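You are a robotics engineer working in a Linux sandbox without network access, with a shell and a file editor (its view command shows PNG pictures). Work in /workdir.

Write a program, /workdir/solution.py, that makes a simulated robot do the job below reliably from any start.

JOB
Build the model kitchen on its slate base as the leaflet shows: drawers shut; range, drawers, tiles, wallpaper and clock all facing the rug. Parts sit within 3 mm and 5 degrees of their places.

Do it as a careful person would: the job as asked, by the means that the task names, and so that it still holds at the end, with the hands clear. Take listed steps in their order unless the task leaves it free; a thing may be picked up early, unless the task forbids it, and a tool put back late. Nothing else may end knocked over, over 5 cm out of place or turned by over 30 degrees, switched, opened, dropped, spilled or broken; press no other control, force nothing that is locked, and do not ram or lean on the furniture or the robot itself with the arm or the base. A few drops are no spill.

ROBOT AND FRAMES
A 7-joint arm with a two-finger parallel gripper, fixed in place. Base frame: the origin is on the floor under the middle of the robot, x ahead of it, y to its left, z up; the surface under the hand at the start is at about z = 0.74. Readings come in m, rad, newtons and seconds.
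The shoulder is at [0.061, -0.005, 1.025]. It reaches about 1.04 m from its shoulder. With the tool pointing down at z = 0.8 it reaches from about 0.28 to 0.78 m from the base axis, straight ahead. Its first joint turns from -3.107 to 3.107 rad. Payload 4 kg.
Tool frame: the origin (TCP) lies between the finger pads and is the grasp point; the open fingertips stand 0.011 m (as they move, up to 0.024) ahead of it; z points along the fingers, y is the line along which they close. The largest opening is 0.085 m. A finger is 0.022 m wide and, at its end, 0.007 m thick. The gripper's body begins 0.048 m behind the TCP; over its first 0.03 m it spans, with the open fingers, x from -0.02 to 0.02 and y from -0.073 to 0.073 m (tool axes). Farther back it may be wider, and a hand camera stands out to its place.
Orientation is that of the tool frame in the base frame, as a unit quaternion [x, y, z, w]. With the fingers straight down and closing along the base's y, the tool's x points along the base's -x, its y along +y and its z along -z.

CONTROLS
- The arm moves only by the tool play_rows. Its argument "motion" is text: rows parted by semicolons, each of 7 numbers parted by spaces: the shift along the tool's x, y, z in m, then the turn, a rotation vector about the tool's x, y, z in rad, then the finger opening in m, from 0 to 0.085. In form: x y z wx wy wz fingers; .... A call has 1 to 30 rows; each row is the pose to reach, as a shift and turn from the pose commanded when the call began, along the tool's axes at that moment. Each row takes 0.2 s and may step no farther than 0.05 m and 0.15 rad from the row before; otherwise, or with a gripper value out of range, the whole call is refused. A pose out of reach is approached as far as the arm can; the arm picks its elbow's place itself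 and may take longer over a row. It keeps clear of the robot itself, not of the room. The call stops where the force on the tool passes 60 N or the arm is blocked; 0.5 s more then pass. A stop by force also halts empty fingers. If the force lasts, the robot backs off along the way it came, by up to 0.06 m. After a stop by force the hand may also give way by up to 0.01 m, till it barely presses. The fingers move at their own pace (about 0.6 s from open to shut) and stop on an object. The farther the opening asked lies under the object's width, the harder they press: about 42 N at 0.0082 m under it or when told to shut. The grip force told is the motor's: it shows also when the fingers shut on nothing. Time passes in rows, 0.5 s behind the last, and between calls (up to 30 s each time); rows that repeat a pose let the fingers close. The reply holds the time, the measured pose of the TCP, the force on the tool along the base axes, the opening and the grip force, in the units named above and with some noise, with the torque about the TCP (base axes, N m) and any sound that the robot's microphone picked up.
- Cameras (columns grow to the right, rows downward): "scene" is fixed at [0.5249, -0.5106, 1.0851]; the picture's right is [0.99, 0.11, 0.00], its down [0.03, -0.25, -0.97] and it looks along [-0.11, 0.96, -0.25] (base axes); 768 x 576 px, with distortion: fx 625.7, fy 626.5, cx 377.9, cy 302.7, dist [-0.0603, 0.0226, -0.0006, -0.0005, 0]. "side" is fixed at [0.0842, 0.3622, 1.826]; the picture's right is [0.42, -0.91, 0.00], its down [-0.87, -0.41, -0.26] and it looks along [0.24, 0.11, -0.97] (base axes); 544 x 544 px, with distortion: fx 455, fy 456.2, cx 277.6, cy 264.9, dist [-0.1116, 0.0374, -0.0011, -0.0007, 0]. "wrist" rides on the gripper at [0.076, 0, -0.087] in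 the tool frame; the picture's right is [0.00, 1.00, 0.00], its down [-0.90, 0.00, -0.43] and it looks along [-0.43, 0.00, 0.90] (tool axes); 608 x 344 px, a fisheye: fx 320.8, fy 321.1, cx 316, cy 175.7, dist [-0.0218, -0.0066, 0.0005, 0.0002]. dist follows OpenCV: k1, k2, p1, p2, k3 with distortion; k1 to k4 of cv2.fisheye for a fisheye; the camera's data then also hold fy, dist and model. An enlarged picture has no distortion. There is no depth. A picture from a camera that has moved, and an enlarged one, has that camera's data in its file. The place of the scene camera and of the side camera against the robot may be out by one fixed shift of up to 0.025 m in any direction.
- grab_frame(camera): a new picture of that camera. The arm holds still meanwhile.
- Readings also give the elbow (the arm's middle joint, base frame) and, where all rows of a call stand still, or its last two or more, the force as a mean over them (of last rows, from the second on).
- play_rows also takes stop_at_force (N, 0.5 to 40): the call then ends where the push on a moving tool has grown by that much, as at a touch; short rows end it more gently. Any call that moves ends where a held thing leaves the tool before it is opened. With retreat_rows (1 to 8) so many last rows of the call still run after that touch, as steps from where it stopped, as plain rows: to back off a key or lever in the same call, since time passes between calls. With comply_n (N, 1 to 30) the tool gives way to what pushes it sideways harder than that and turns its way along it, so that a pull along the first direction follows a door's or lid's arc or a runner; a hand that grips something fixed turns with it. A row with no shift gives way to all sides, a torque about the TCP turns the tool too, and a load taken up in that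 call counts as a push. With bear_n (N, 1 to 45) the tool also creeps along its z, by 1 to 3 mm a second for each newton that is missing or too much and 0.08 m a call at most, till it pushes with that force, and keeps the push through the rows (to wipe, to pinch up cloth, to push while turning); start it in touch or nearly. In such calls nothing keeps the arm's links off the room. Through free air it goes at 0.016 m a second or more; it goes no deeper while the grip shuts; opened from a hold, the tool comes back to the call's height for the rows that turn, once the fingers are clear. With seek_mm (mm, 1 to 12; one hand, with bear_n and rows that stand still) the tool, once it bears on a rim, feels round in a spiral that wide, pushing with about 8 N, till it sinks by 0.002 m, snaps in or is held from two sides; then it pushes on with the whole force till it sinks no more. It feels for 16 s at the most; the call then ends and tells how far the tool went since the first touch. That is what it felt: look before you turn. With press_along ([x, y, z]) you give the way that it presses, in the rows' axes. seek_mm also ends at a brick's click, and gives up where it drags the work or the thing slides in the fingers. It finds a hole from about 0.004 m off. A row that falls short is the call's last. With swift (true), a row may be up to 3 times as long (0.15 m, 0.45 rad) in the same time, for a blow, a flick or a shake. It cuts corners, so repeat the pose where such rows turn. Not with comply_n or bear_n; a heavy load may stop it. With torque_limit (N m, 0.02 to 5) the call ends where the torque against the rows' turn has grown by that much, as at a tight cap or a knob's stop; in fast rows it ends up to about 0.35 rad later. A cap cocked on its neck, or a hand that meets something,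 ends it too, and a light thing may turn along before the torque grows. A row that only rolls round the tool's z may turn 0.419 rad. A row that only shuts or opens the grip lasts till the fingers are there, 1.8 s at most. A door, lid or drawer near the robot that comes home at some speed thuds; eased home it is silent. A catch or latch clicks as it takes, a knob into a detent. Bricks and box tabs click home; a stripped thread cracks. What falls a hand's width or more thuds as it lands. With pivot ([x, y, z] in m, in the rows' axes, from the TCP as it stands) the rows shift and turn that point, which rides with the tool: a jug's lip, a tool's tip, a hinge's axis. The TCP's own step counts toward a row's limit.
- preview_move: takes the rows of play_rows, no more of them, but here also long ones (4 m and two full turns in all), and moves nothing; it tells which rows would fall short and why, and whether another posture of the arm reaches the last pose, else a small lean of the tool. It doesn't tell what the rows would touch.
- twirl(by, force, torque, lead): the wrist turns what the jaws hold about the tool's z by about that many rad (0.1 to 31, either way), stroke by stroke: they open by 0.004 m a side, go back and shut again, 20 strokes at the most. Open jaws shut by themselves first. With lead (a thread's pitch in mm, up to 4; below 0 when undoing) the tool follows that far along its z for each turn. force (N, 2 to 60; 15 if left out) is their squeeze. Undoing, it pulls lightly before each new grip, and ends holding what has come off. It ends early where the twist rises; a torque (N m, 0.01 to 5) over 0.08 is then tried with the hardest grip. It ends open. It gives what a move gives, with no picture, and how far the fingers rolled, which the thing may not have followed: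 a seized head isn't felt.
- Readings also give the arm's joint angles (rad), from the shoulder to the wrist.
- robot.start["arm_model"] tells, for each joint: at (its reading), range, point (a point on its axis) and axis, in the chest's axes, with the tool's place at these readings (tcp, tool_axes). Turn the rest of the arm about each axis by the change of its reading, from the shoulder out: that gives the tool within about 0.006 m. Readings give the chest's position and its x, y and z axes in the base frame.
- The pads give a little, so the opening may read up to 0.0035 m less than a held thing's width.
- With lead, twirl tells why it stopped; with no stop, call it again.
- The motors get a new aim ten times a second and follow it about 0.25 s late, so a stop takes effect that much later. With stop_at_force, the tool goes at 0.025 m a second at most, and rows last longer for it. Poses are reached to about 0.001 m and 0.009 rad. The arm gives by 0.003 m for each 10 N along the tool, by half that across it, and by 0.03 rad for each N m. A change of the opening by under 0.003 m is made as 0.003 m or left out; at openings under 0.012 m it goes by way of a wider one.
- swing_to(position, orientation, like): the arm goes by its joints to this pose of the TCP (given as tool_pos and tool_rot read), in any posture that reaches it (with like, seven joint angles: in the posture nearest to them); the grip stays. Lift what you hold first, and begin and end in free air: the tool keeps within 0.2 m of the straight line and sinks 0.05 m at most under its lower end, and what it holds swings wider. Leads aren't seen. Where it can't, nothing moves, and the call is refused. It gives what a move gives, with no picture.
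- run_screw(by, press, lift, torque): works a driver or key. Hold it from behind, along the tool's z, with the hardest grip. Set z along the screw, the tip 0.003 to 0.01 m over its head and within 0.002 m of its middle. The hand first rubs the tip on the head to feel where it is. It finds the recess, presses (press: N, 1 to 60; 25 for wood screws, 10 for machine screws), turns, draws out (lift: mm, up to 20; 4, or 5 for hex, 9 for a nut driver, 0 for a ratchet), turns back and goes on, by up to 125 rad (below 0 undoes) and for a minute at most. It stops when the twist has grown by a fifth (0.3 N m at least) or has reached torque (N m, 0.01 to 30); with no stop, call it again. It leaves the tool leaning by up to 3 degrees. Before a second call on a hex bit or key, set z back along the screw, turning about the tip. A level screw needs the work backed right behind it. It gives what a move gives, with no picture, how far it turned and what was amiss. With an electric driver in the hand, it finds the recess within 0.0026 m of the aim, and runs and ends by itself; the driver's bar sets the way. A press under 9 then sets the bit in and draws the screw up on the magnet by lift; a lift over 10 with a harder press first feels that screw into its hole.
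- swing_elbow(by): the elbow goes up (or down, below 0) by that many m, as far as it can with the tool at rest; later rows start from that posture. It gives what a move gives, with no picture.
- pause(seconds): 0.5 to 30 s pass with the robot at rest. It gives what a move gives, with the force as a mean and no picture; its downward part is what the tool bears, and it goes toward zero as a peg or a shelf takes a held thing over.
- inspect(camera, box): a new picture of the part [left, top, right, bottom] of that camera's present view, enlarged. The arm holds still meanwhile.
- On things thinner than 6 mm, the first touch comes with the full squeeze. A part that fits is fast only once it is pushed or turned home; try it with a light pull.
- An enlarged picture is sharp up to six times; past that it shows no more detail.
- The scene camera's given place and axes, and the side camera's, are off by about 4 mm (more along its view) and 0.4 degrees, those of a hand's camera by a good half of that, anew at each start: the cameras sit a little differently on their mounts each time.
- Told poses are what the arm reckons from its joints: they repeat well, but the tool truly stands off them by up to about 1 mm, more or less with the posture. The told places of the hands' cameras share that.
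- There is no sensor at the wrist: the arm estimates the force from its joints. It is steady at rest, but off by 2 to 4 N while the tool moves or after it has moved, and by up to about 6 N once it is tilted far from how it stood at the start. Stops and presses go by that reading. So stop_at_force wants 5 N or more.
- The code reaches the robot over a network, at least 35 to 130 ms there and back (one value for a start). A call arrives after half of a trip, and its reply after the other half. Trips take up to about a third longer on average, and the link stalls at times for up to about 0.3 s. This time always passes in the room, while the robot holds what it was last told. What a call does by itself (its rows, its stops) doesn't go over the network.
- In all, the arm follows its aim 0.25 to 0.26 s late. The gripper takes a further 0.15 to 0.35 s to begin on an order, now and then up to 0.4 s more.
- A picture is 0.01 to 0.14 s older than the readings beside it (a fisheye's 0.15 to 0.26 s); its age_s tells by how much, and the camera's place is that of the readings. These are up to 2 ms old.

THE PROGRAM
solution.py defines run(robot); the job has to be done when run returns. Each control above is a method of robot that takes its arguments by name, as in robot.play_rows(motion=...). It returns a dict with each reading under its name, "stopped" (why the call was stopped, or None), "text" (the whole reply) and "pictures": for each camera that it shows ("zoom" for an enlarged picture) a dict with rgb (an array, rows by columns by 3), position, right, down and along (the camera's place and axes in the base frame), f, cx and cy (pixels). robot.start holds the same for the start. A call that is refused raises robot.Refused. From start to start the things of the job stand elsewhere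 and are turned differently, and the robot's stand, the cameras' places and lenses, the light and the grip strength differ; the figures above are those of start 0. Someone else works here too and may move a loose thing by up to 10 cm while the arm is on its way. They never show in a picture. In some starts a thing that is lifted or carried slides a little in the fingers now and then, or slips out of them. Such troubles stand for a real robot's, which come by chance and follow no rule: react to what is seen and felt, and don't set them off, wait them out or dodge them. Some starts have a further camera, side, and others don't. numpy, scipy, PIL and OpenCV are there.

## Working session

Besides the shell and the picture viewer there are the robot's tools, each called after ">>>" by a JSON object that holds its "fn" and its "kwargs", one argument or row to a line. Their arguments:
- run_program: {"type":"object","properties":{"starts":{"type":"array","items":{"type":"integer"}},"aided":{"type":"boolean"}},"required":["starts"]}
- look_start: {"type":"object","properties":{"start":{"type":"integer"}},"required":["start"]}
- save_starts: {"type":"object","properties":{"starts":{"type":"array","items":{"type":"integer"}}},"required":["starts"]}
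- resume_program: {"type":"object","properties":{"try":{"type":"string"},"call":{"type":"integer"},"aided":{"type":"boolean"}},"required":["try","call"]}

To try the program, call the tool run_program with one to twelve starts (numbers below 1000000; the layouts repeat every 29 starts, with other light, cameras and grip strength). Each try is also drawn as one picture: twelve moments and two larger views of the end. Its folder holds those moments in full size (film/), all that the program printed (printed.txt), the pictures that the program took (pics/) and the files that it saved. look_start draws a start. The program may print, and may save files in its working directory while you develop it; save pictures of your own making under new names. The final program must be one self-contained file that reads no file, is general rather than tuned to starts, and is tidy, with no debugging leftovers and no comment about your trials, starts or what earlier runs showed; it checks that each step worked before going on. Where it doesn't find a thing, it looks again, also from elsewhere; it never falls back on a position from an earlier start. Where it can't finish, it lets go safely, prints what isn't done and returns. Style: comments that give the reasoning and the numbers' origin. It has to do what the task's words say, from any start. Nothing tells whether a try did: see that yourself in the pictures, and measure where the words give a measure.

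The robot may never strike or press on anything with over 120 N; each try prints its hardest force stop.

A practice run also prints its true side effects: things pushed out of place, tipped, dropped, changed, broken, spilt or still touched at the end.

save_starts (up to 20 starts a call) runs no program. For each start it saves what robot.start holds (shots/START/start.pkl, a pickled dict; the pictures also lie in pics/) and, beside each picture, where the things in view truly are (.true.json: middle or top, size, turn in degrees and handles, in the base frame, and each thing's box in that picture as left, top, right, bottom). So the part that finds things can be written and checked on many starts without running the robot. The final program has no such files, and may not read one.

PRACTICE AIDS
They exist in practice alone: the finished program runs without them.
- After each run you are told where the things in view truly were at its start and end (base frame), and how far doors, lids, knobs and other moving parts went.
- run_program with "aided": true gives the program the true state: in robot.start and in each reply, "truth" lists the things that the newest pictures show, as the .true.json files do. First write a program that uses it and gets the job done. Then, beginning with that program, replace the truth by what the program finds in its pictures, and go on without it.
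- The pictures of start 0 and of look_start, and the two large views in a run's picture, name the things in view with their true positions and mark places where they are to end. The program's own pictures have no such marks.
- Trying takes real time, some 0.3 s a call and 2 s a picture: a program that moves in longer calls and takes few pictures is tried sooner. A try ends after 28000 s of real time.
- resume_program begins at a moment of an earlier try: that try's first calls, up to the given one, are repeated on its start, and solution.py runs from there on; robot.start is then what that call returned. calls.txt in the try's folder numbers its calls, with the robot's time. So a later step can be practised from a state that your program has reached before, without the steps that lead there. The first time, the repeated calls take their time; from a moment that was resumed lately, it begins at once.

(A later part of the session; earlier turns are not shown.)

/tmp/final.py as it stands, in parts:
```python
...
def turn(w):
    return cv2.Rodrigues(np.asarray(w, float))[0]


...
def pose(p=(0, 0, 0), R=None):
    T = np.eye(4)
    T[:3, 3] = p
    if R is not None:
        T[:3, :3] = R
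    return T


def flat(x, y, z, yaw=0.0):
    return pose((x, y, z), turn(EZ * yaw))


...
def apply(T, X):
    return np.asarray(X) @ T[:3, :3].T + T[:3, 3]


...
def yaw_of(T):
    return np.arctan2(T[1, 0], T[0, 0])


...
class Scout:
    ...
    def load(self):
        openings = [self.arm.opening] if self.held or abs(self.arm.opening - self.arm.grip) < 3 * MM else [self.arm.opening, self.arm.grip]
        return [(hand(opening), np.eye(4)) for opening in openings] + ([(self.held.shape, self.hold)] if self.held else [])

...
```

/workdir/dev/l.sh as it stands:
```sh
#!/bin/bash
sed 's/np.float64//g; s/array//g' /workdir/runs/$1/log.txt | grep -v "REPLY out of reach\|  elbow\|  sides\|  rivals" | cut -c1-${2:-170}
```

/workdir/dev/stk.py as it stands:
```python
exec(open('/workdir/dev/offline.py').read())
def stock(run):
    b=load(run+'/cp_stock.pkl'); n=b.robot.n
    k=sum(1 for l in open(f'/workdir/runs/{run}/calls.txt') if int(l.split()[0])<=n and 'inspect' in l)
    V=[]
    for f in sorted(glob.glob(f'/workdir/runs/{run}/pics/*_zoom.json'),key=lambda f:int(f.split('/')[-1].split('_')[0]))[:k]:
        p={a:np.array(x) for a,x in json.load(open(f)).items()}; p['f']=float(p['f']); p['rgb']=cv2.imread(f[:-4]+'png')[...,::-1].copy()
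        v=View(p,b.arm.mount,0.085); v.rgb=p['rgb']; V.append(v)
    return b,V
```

```bash
cd /workdir; cat > /tmp/c5.py <<'EOF'
__name__='x'
exec(open('/workdir/dev/cal.py').read())
def tw(o):
    if 'tw' not in o: o['tw']=np.array([np.r_[np.cross(p,a),a] for p,a in o['ax']]+[[0,0,1,0,0,0]])
    return o['tw']
def cam(o,x):
    v=x[6:14]@tw(o); return pose(v[:3],turn(v[3:]))@o['told']@pose(x[:3],turn(x[3:6]))
def miss(o,x,B):
    k=15+3*o['g']; Y=apply(inv(cam(o,x))@flat(*x[k:k+2],B[o['g']][2,3],x[k+2]),o['pts']*(1+x[14])); return np.cross(Y,o['sight'])/MM
def fitx(O,B,sj,sz,ss):
    x0=np.r_[np.zeros(15),B[0][:2,3],yaw_of(B[0]),B[1][:2,3],yaw_of(B[1])]
    r=lambda x:np.concatenate([miss(o,x,B).ravel() for o in O]+[x[:3]/0.01,x[3:6]/0.01,x[6:13]/sj,x[13:14]/sz,x[14:15]/ss,(x[15:]-x0[15:])/0.1])
    return least_squares(r,x0,loss='soft_l1',f_scale=0.3,x_scale=MM).x
for f in sorted(glob.glob('/tmp/cal_*.pkl')):
    D=pickle.load(open(f,'rb')); O,B=D['O'],D['B']; print(f)
    for sz,ss in ((1e-7,1e-7),(0.003,1e-7),(0.003,0.01)):
        x=fitx(O,B,0.003,sz,ss); rs=np.array([np.sqrt((miss(o,x,B)**2).sum(1).mean()) for o in O])
        print('  ',x[:3]/MM,x[3:6]/DEG,x[7:12]/DEG,'z',round(x[13]/MM,2),'scale',round(x[14]*1000,2),'res',round(np.median(rs),3),round(rs.mean(),3),rs[-4:])
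EOF
python3 /tmp/c5.py
```

```text
/tmp/cal_048_start10.pkl
   [-1.57  1.36 -1.91] [-0.1   0.15  0.07] [-0.03 -0.    0.01 -0.05  0.04] z 0.0 scale -0.0 res 0.226 0.285 [0.23 0.23 0.29 0.23]
   [-1.57  1.35 -1.9 ] [-0.1   0.15  0.07] [-0.01 -0.    0.   -0.05  0.03] z 0.18 scale 0.0 res 0.228 0.285 [0.22 0.23 0.29 0.24]
   [-1.57  1.35 -1.9 ] [-0.1   0.15  0.07] [-0.01 -0.    0.   -0.05  0.03] z 0.19 scale 0.05 res 0.227 0.285 [0.22 0.23 0.29 0.24]
/tmp/cal_048_start21.pkl
   [-1.37  0.86  3.66] [-0.15 -0.01 -0.08] [-0.06 -0.09  0.01 -0.07  0.04] z 0.0 scale 0.0 res 0.253 0.391 [0.39 0.16 0.36 0.21]
   [-1.37  0.85  3.68] [-0.15 -0.01 -0.07] [-0.02 -0.1  -0.   -0.07  0.04] z 0.26 scale 0.0 res 0.249 0.39 [0.39 0.15 0.34 0.2 ]
   [-1.38  0.83  3.69] [-0.14 -0.01 -0.07] [-0.04 -0.1  -0.   -0.07  0.03] z 0.22 scale 0.5 res 0.264 0.389 [0.38 0.16 0.33 0.19]
/tmp/cal_048_start23.pkl
   [-0.81  0.88 -8.17] [0.02 0.1  0.17] [-0.13  0.07 -0.01  0.1  -0.06] z 0.0 scale 0.0 res 0.158 0.202 [0.12 0.21 0.2  0.14]
   [-0.82  0.9  -8.2 ] [0.02 0.1  0.17] [-0.06  0.07 -0.03  0.11 -0.06] z 0.46 scale 0.0 res 0.165 0.2 [0.12 0.19 0.21 0.15]
   [-0.83  0.85 -8.2 ] [0.02 0.1  0.17] [-0.08  0.09 -0.03  0.1  -0.08] z 0.49 scale 0.85 res 0.18 0.197 [0.11 0.21 0.2  0.16]
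/tmp/cal_048_start24.pkl
   [0.11 1.2  4.35] [0.15 0.16 0.13] [-0.07 -0.1   0.05 -0.04  0.01] z 0.0 scale 0.0 res 0.223 0.247 [0.23 0.14 0.28 0.22]
   [0.11 1.16 4.4 ] [0.15 0.16 0.13] [ 0.01 -0.09  0.03 -0.04 -0.  ] z 0.59 scale 0.0 res 0.214 0.243 [0.2  0.16 0.27 0.22]
   [0.11 1.13 4.41] [0.15 0.16 0.13] [ 0.01 -0.09  0.02 -0.04 -0.01] z 0.7 scale 0.56 res 0.215 0.243 [0.19 0.16 0.28 0.23]
/tmp/cal_048_start25.pkl
   [-1.36  1.    1.4 ] [-0.2   0.03 -0.06] [-0.06  0.16 -0.   -0.22  0.16] z 0.0 scale 0.0 res 0.293 0.345 [0.58 0.27 0.69 0.41]
   [-1.34  0.94  1.42] [-0.22  0.03 -0.06] [ 0.09  0.16 -0.04 -0.22  0.13] z 1.22 scale 0.0 res 0.264 0.339 [0.57 0.24 0.69 0.38]
   [-1.34  0.87  1.46] [-0.22  0.03 -0.06] [ 0.07  0.16 -0.04 -0.22  0.13] z 1.16 scale 0.48 res 0.267 0.338 [0.56 0.23 0.7  0.38]
/tmp/cal_048_start27.pkl
   [-0.93 -0.85  3.81] [-0.09  0.1   0.05] [-0.07  0.04  0.06 -0.03 -0.01] z 0.0 scale 0.0 res 0.26 0.313 [0.23 0.48 0.22 0.28]
   [-0.92 -0.84  3.85] [-0.09  0.1   0.07] [ 0.08  0.04  0.02 -0.04 -0.04] z 1.1 scale 0.0 res 0.267 0.304 [0.21 0.43 0.27 0.27]
   [-0.93 -0.89  3.87] [-0.09  0.1   0.07] [ 0.04  0.03  0.03 -0.04 -0.04] z 0.95 scale 1.22 res 0.267 0.297 [0.21 0.38 0.25 0.27]
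/tmp/cal_048_start28.pkl
   [ 1.13 -0.41 -1.57] [-0.09  0.09  0.14] [-0.06 -0.04 -0.   -0.19  0.19] z -0.0 scale 0.0 res 0.299 0.309 [0.27 0.3  0.19 0.32]
   [ 1.13 -0.41 -1.57] [-0.09  0.09  0.14] [-0.06 -0.04 -0.   -0.19  0.19] z -0.03 scale 0.0 res 0.3 0.309 [0.26 0.3  0.19 0.32]
   [ 1.15 -0.45 -1.55] [-0.09  0.09  0.14] [-0.08 -0.05 -0.   -0.19  0.19] z -0.08 scale 0.57 res 0.299 0.307 [0.26 0.3  0.18 0.32]
/tmp/cal_048_start4.pkl
   [ 1.16 -1.17 -2.51] [0.09 0.16 0.22] [ 0.05  0.   -0.08  0.01  0.03] z 0.0 scale -0.0 res 0.213 0.233 [0.09 0.11 0.16 0.22]
   [ 1.17 -1.16 -2.5 ] [0.09 0.16 0.22] [ 0.07  0.   -0.08  0.01  0.03] z 0.17 scale -0.0 res 0.21 0.233 [0.09 0.11 0.16 0.22]
   [ 1.17 -1.16 -2.5 ] [0.09 0.16 0.22] [ 0.07  0.   -0.08  0.01  0.03] z 0.18 scale -0.03 res 0.21 0.233 [0.09 0.11 0.16 0.22]
```

```bash
cd /workdir; dev/l.sh 048_start25 170 | awk '/^\[4258\]/{p=1} p' | head -40; grep -n "427[0-9]\.\|428[0-9]\." runs/048_start25/calls.txt | head -20
```

```text
[4258]   fit#610 vase 0.59 212 [-0.71  0.04 -0.06] 1.9 
[4258] plan vase 1.64 [  0.   -19.77  24.03] [ 0.    0.87 -0.5 ] 0.0388 0.0308
[4267]   fit#611 vase 0.71 99 [-0.39 -0.05 -0.  ] -0.7 
[4267]   fit#611 vase 0.71 99 [-0.39 -0.05 -0.  ] -0.7 
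[4269]   fit#612 vase 0.64 103 [-0.25  0.23 -0.01] -0.2 
[4269]   fit#612 vase 0.64 201 [-0.13 -0.02 -0.01] -0.8 
[4272]   fit#613 vase 0.69 109 [ 0.04 -0.25  0.03] 0.6 
[4272]   fit#613 vase 0.67 309 [-0.03 -0.02  0.01] 0.1 
[4274]   REPLY stopped in row 1 the held thing left the tool; the commanded pose is now the measured one
[4274]   gripped 9.9 18.8 0.0 [-0.29 -0.14  0.37]
[4274] TROUBLE the vase is not in the fingers
[4276]   short None [0.01 0.  ] [-0.3  0.3 -4.4]
[4277] STOP [1.531, 1.157, -0.072, 0.862, 0.37, 1.607, 0.52] [1.56 1.16 0.   0.87 0.31 1.59 0.55] [ 1.38  0.54  0.79 -0.4   0.4   0.8 ] ((0.005944830270852781), (0.003094
[4277] TROUBLE the arm stopped (short of its aim)
[4280]   short None [0.01 0.01] [ 0.2  0.6 -4.5]
[4281] STOP [1.532, 1.073, -0.077, 0.841, 0.379, 1.7, 0.565] [1.56 1.08 0.   0.85 0.32 1.68 0.59] [ 1.38  0.54  0.85 -0.41  0.39  0.81] ((0.006096430256303417), (0.007472
[4281] TROUBLE the arm stopped (short of its aim)
[4282]   short None [0.01 0.01] [ 0.5 -0.4 -3.4]
[4284] STOP [1.532, 1.065, -0.077, 0.836, 0.379, 1.712, 0.571] [1.56 1.07 0.   0.84 0.32 1.7  0.6 ] [ 1.38  0.54  0.86 -0.41  0.39  0.81] ((0.006408830316784154), (0.0074
[4284] TROUBLE the arm stopped (short of its aim)
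[4285]   short None [0.01 0.01] [ 0.54 -0.31 -3.58]
[4286] STOP [1.532, 1.065, -0.077, 0.836, 0.379, 1.712, 0.571] [1.56 1.07 0.   0.84 0.32 1.7  0.6 ] [ 1.38  0.54  0.86 -0.41  0.39  0.81] ((0.006543189771745372), (0.0074
[4286] TROUBLE the arm stopped (short of its aim)
[4288]   short None [0.01 0.01] [ 0.53 -0.33 -3.6 ]
[4289] STOP [1.532, 1.065, -0.077, 0.836, 0.379, 1.712, 0.571] [1.56 1.07 0.   0.84 0.32 1.7  0.6 ] [ 1.38  0.54  0.86 -0.41  0.39  0.81] ((0.006495114342363027), (0.0074
[4289] TROUBLE the arm stopped (short of its aim)
[4289] Traceback (most recent call last):
  File "/workdir/src/l_job.py", line 292, in build_all
    self.recover()
    ~~~~~~~~~~~~^^
  File "/workdir/src/l_job.py", line 273, in recover
    self.free_hand()
    ~~~~~~~~~~~~~~^^
  File "/workdir/src/l_job.py", line 232, in free_hand
    self.move([moved(self.arm.aim, EZ * max(self.floor + 0.03 - self.arm.aim[2, 3], 0))])
    ~~~~~~~~~^^^^^^^^^^^^^^^^^^^^^^^^^^^^^^^^^^^^^^^^^^^^^^^^^^^^^^^^^^^^^^^^^^^^^^^^^^^^
  File "/workdir/src/g_scout.py", line 43, in move
    raise Trouble(f"the arm stopped ({self.arm.stop})")
<run_path>.Trouble: the arm stopped (short of its aim)

3018:3018 4270.9 s play_rows
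3019:3019 4272.0 s pause
3020:3020 4272.0 s inspect
3021:3021 4274.2 s play_rows
3022:3022 4275.2 s pause
3023:3023 4276.2 s play_rows
3024:3024 4277.2 s pause
3025:3025 4278.3 s pause
3026:3026 4279.6 s play_rows
3027:3027 4280.7 s pause
3028:3028 4281.7 s pause
3029:3029 4282.5 s play_rows
3030:3030 4283.5 s pause
3031:3031 4284.6 s pause
3032:3032 4285.3 s play_rows
3033:3033 4286.4 s pause
3034:3034 4287.4 s pause
3035:3035 4288.2 s play_rows
3036:3036 4289.2 s pause
```

```bash
cd /workdir; dev/l.sh 048_start26 150 | awk '/=== 8 /{p=1} p' | grep -v "  fit#\|model#\|audit " | head -70
```

```text
[984] === 8 worktop
[1004] plan worktop 0.66 [ 0.    0.   21.29] [ 0.  0. -1.] 0.0778 0.0698
[1015]   gripped 58.0 57.8 19.2 [-0.93 -0.49  0.63]
[1016]   low way (25, (0.0))
[1025]   held#164 0.56
[1029]   held#166 0.56
[1033]   held#168 0.58
[1038]   feel [0. 0. 0.] [-0.29  0.07  0.46] [ 2.83 -1.57  0.36]
[1043] BUILT 8 worktop [ 0.07 -0.23  0.  ] 0.1
[1043] CHECKPOINT 8 811
[1043] === 9 worktop
[1060] plan worktop 0.88 [ 0.    0.   21.29] [ 0.  0. -1.] 0.0778 0.0698
[1071]   gripped 58.0 57.8 18.7 [1.54 0.28 1.15]
[1073]   low way (34, (0.0))
[1076]   REPLY stopped in row 8 the held thing left the tool; the commanded pose is now the measured one
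[1076]   short stopped in row 8: the held thing left the tool; the commanded pose is now the measured one [0.05 0.01] [ 1.8  0.1 -2.6]
[1077] STOP [1.206, 0.572, 0.082, 1.674, -0.056, 0.897, -0.192] [ 1.12  0.62  0.    1.8  -0.    0.73 -0.23] [ 1.12  0.45  0.82  0.   -0.   -0.23] ((0.
[1077] TROUBLE the arm stopped (stopped in row 8: the held thing left the tool; the commanded pose is now the measured one)
[1078] DROPPED worktop at [-148.61  -54.97   93.8 ]
[1130] hunt#182 worktop 0.50 -> 0.10 [-148.61  -54.97   93.8 ] up [-0. -0.  1.]
[1259]   doubt 0.63
[1259] hunt#185 worktop 0.50 -> -0.10 [-96.98  13.21  71.4 ] up [-0. -0.  1.]
[1272] hunt#191 worktop 0.42 -> 0.28 [-192.89   33.28   73.45] up [ 0.16 -0.98  0.08]
[1317] hunt#194 worktop 0.39 -> 0.80 [-145.32  -47.64   -3.  ] up [-0.57  0.    0.82]
[1317] === 9 worktop
[1351] plan worktop 1.71 [ 0.    0.   22.71] [ 0.  0. -1.] 0.0708 0.0628
[1367]   gripped 50.7 50.8 17.1 [ 1.1  -1.16  0.45]
[1369]   low way (42, (0.0))
[1371]   REPLY stopped in row 4 the held thing left the tool; the commanded pose is now the measured one
[1371]   short stopped in row 4: the held thing left the tool; the commanded pose is now the measured one [0.05 0.54] [ 1.3 -0.5 -2.5]
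[1372] STOP [1.431, 0.855, 0.024, 1.333, 0.415, 1.377, 0.679] [1.23 0.83 0.   1.38 0.23 1.36 0.41] [ 1.07  0.44  0.85 -0.29  0.38  0.66] ((0.051945260
[1372] TROUBLE the arm stopped (stopped in row 4: the held thing left the tool; the commanded pose is now the measured one)
[1373] DROPPED worktop at [-137.17  -52.17   81.02]
[1526]   doubt 0.65
[1526] hunt#207 worktop 0.60 -> 0.75 [-96.69  13.47  72.19] up [0. 0. 1.]
[1526] === 9 worktop
[1556] TROUBLE no way to take the worktop
[1678]   rival 0.45 0.62 [ 0.42 -2.09  0.  ]
[1678] === 9 worktop
[1735] TROUBLE no way to take the worktop
[1747] === 9 worktop
[1776] TROUBLE no way to take the worktop
[1789] === 9 worktop
[1820] TROUBLE no way to take the worktop
[1833] === 9 worktop
[1861] TROUBLE no way to take the worktop
[1980]   rival 0.00 0.62 [-0.58  0.72 -0.  ]
[1980]   rival 0.43 0.61 [ 0.59 -2.27  0.  ]
[1980] === 9 worktop
[2036] TROUBLE no way to take the worktop
[2050] === 9 worktop
[2082] TROUBLE no way to take the worktop
[2094] === 9 worktop
[2121] TROUBLE no way to take the worktop
[2134] === 9 worktop
[2166] TROUBLE no way to take the worktop
[2166] Traceback (most recent call last):
  File "solution.py", line 6, in run
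    b.build_all(); log('DONE')
    ~~~~~~~~~~~^^
  File "/workdir/src/l_job.py", line 307, in build_all
    self.build(number)
    ~~~~~~~~~~^^^^^^^^
  File "/workdir/src/l_job.py", line 123, in build
    plan, thing = self.fetch(place), self.held
                  ~~~~~~~~~~^^^^^^^
  File "/workdir/src/l_job.py", line 92, in fetch
    self.make_way(thing, place)
    ~~~~~~~~~~~~~^^^^^^^^^^^^^^
  File "/workdir/src/l_job.py", line 76, in make_way
```

```bash
cd /workdir; cat src/h_grasp.py
```

```text
# ---------------------------------------------------------------- choosing a grasp

TIP_CLEARANCE = 1.8 * MM  # over what a part stands on; the tool truly stands up to 1 mm off its told pose
SKEWS = np.arange(-32, 33, 4) * DEG  # for things that the hand reaches only when it leans across the pads
PAD_WIDTH, PAD_LENGTH, PAD_THICKNESS = 22 * MM, 37.5 * MM, 7 * MM


class Grasp(NamedTuple):
    cost: float
    G: np.ndarray  # the tool's pose in the part's frame
    axis: np.ndarray  # the part's axis that the pads close along
    width: float
    openings: tuple  # to come with, the roomiest first
    skew: float  # of the pads against the faces; the part turns by that once it is free to


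def grasps(kind, ups, skews=(0,), pinches=None):
    """Ways to take a part that keep the fingertips off what it stands on; `ups` are the part's axes that point up."""
    found = []
    for number, (axis, block) in enumerate(pinches or PINCHES[kind]):
        lo, hi = block.min(0) * MM, block.max(0) * MM
        middle, width = (lo + hi) / 2, (hi - lo) @ axis
        faces, flanks = (np.array(list(itertools.product(*(np.linspace(a, b, 2 if k else n) for a, b, k in zip(low, hi, axis))))) - middle
                         for low, n in ((lo, 5), (lo * [1, 1, 0], 25)))  # the flanks go on down to the part's foot
        for pitch, skew in itertools.product(np.arange(-180, 180, 5) * DEG, skews):
            z = turn(axis * pitch) @ -(EY if axis[2] else EZ)
            R = np.c_[np.cross(axis, z), axis, z] @ turn(EX * skew)
            lean = max(np.arccos(np.clip(-R[:, 2] @ up, -1, 1)) for up in ups)
            if lean > 61 * DEG:
                continue
            x, _, z = (faces @ R).T
            _, y, along = (flanks @ R).T
            y = y[along < z.max() + 4 * MM]
            # A skewed hand dips one fingertip the deeper the wider it opens, so it opens only just enough.
            openings = tuple(min(w, WIDE_OPEN) for w in (np.ptp(y) + np.array([0.012, 0.006]) if skew else width + np.array([0.02, 0.009])))
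            aside = np.arange(-12, 13) * MM
            depth = np.full(len(aside), z.max() + 3 * MM)
            for up in ups:
                ux, uy, uz = up @ R
                room = middle @ up - (kind.shape.corners @ up).min() - TIP_CLEARANCE - PAD_WIDTH / 2 * abs(ux)
                depth = np.minimum(depth, (room + aside * ux - (openings[-1] / 2 + PAD_THICKNESS) * abs(uy)) / -uz)
            inside = np.minimum(PAD_WIDTH / 2 - np.abs(x - aside[:, None]), depth[:, None] - z)
            inside = np.clip(np.minimum(inside, PAD_LENGTH + z - depth[:, None]) / (3 * MM), 0, 1)
            cover = np.minimum(*(inside[:, faces @ axis * side > 0].mean(1) for side in (1, -1)))
            k = np.argmax(cover - 2 * np.abs(aside))
            if cover[k] > 0.15:
                G = pose(middle + R @ [aside[k], (y.min() + y.max()) / 2, depth[k] - fingertip(width)], R)
                cost = 0.6 * lean + 0.5 * (1 - cover[k]) + 0.12 * min(number, 3) + 2 * abs(skew)
                found += [Grasp(cost, G @ spin(EZ * flip), axis, width, openings, -skew if flip else skew) for flip in (0, np.pi)]
    return sorted(found, key=lambda grasp: grasp.cost)


def alike(kind, T):
    """The poses in which the thing looks just as it does in this one."""
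    return [T @ spin(EZ * a) for a in np.linspace(0, 2 * np.pi, (kind.turns or 24) if abs(T[2, 2]) > 0.9 else 1, endpoint=False)]


def strain(T):
    """How near the arm is to its limits there; infinite beyond them."""
    q = joints(T)
    if q is None:
        return np.inf
    beyond = np.maximum([q[0] - MAST, 0.2 - q[1], 0.7 - q[3], 0.5 - q[5], abs(q[6]) - 2.6], 0)
    return 0.05 * abs(q[6]) + beyond @ [0.5, 1, 0.5, 1, 0.5]


class Plan(NamedTuple):
    cost: float
    grasp: Grasp
    source: np.ndarray  # the part's pose, turned to suit the grasp if it looks the same that way
    target: np.ndarray
    opening: float  # at the source
    release: float  # opening at the target


def easiest(world, thing, poses, grasp, openings, way):
    """Among these poses of the thing, the one where the grasp is easiest to make; `way` lists shifts that the hand comes by."""
    best = np.inf, None, None
    strains = [max(strain(moved(T @ grasp.G, shift)) for shift in (way[0], way[-1])) for T in poses]
    for k in np.argsort(strains):
        for number, opening in enumerate(openings):
            if strains[k] + 0.1 * number >= best[0]:
                break
            hands = [(hand(opening), moved(poses[k] @ grasp.G, shift)) for shift in way]
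            if lowest(hands) < TABLE + MM or min(gap(*body, thing.shape, poses[k], MM) for body in hands) < MM:
                continue
            hands.append((hand(grasp.width), hands[0][1]))
            room = world.clearance(hands, 10 * MM, [thing])
            cost = strains[k] + 0.1 * number + 0.6 * (1 - room / (10 * MM))
            if room > 1.2 * MM and cost < best[0]:
                best = cost, poses[k], opening
    return best


STRAIGHT_UP = np.outer([0, 0.012, 0.025, 0.04, 0.06, 0.085], EZ)


def feasible(world, thing, T, options):
    """The best few of the grasps that can be made on the thing at that pose."""
    good = (grasp for grasp in options if easiest(world, thing, alike(thing.kind, T), grasp, grasp.openings, STRAIGHT_UP)[1] is not None)
    return list(itertools.islice(good, 12))


def plan_move(world, thing, source, target, options, way=STRAIGHT_UP):
    """The best of the grasps that suits both ends, or None."""
    best = None
    for grasp in options:
        if best and grasp.cost >= best.cost:
            break
        first = easiest(world, thing, alike(thing.kind, source), grasp, grasp.openings, STRAIGHT_UP)
        if first[1] is None or best and grasp.cost + first[0] >= best.cost:
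            continue
        second = easiest(world, thing, alike(thing.kind, target), aligned(grasp), grasp.width + np.array([0.012, 0.006]), way)
        if second[1] is not None and not (best and grasp.cost + first[0] + second[0] >= best.cost):
            best = Plan(grasp.cost + first[0] + second[0], grasp, first[1], second[1], first[2], second[2])
    return best


def aligned(grasp):
    """The grasp as it is once the part has turned flat against the pads."""
    tip = pose(EZ * (fingertip(grasp.width) - 8 * MM))
    return grasp._replace(G=grasp.G @ tip @ spin(EX * -grasp.skew) @ inv(tip), skew=0.0)
```

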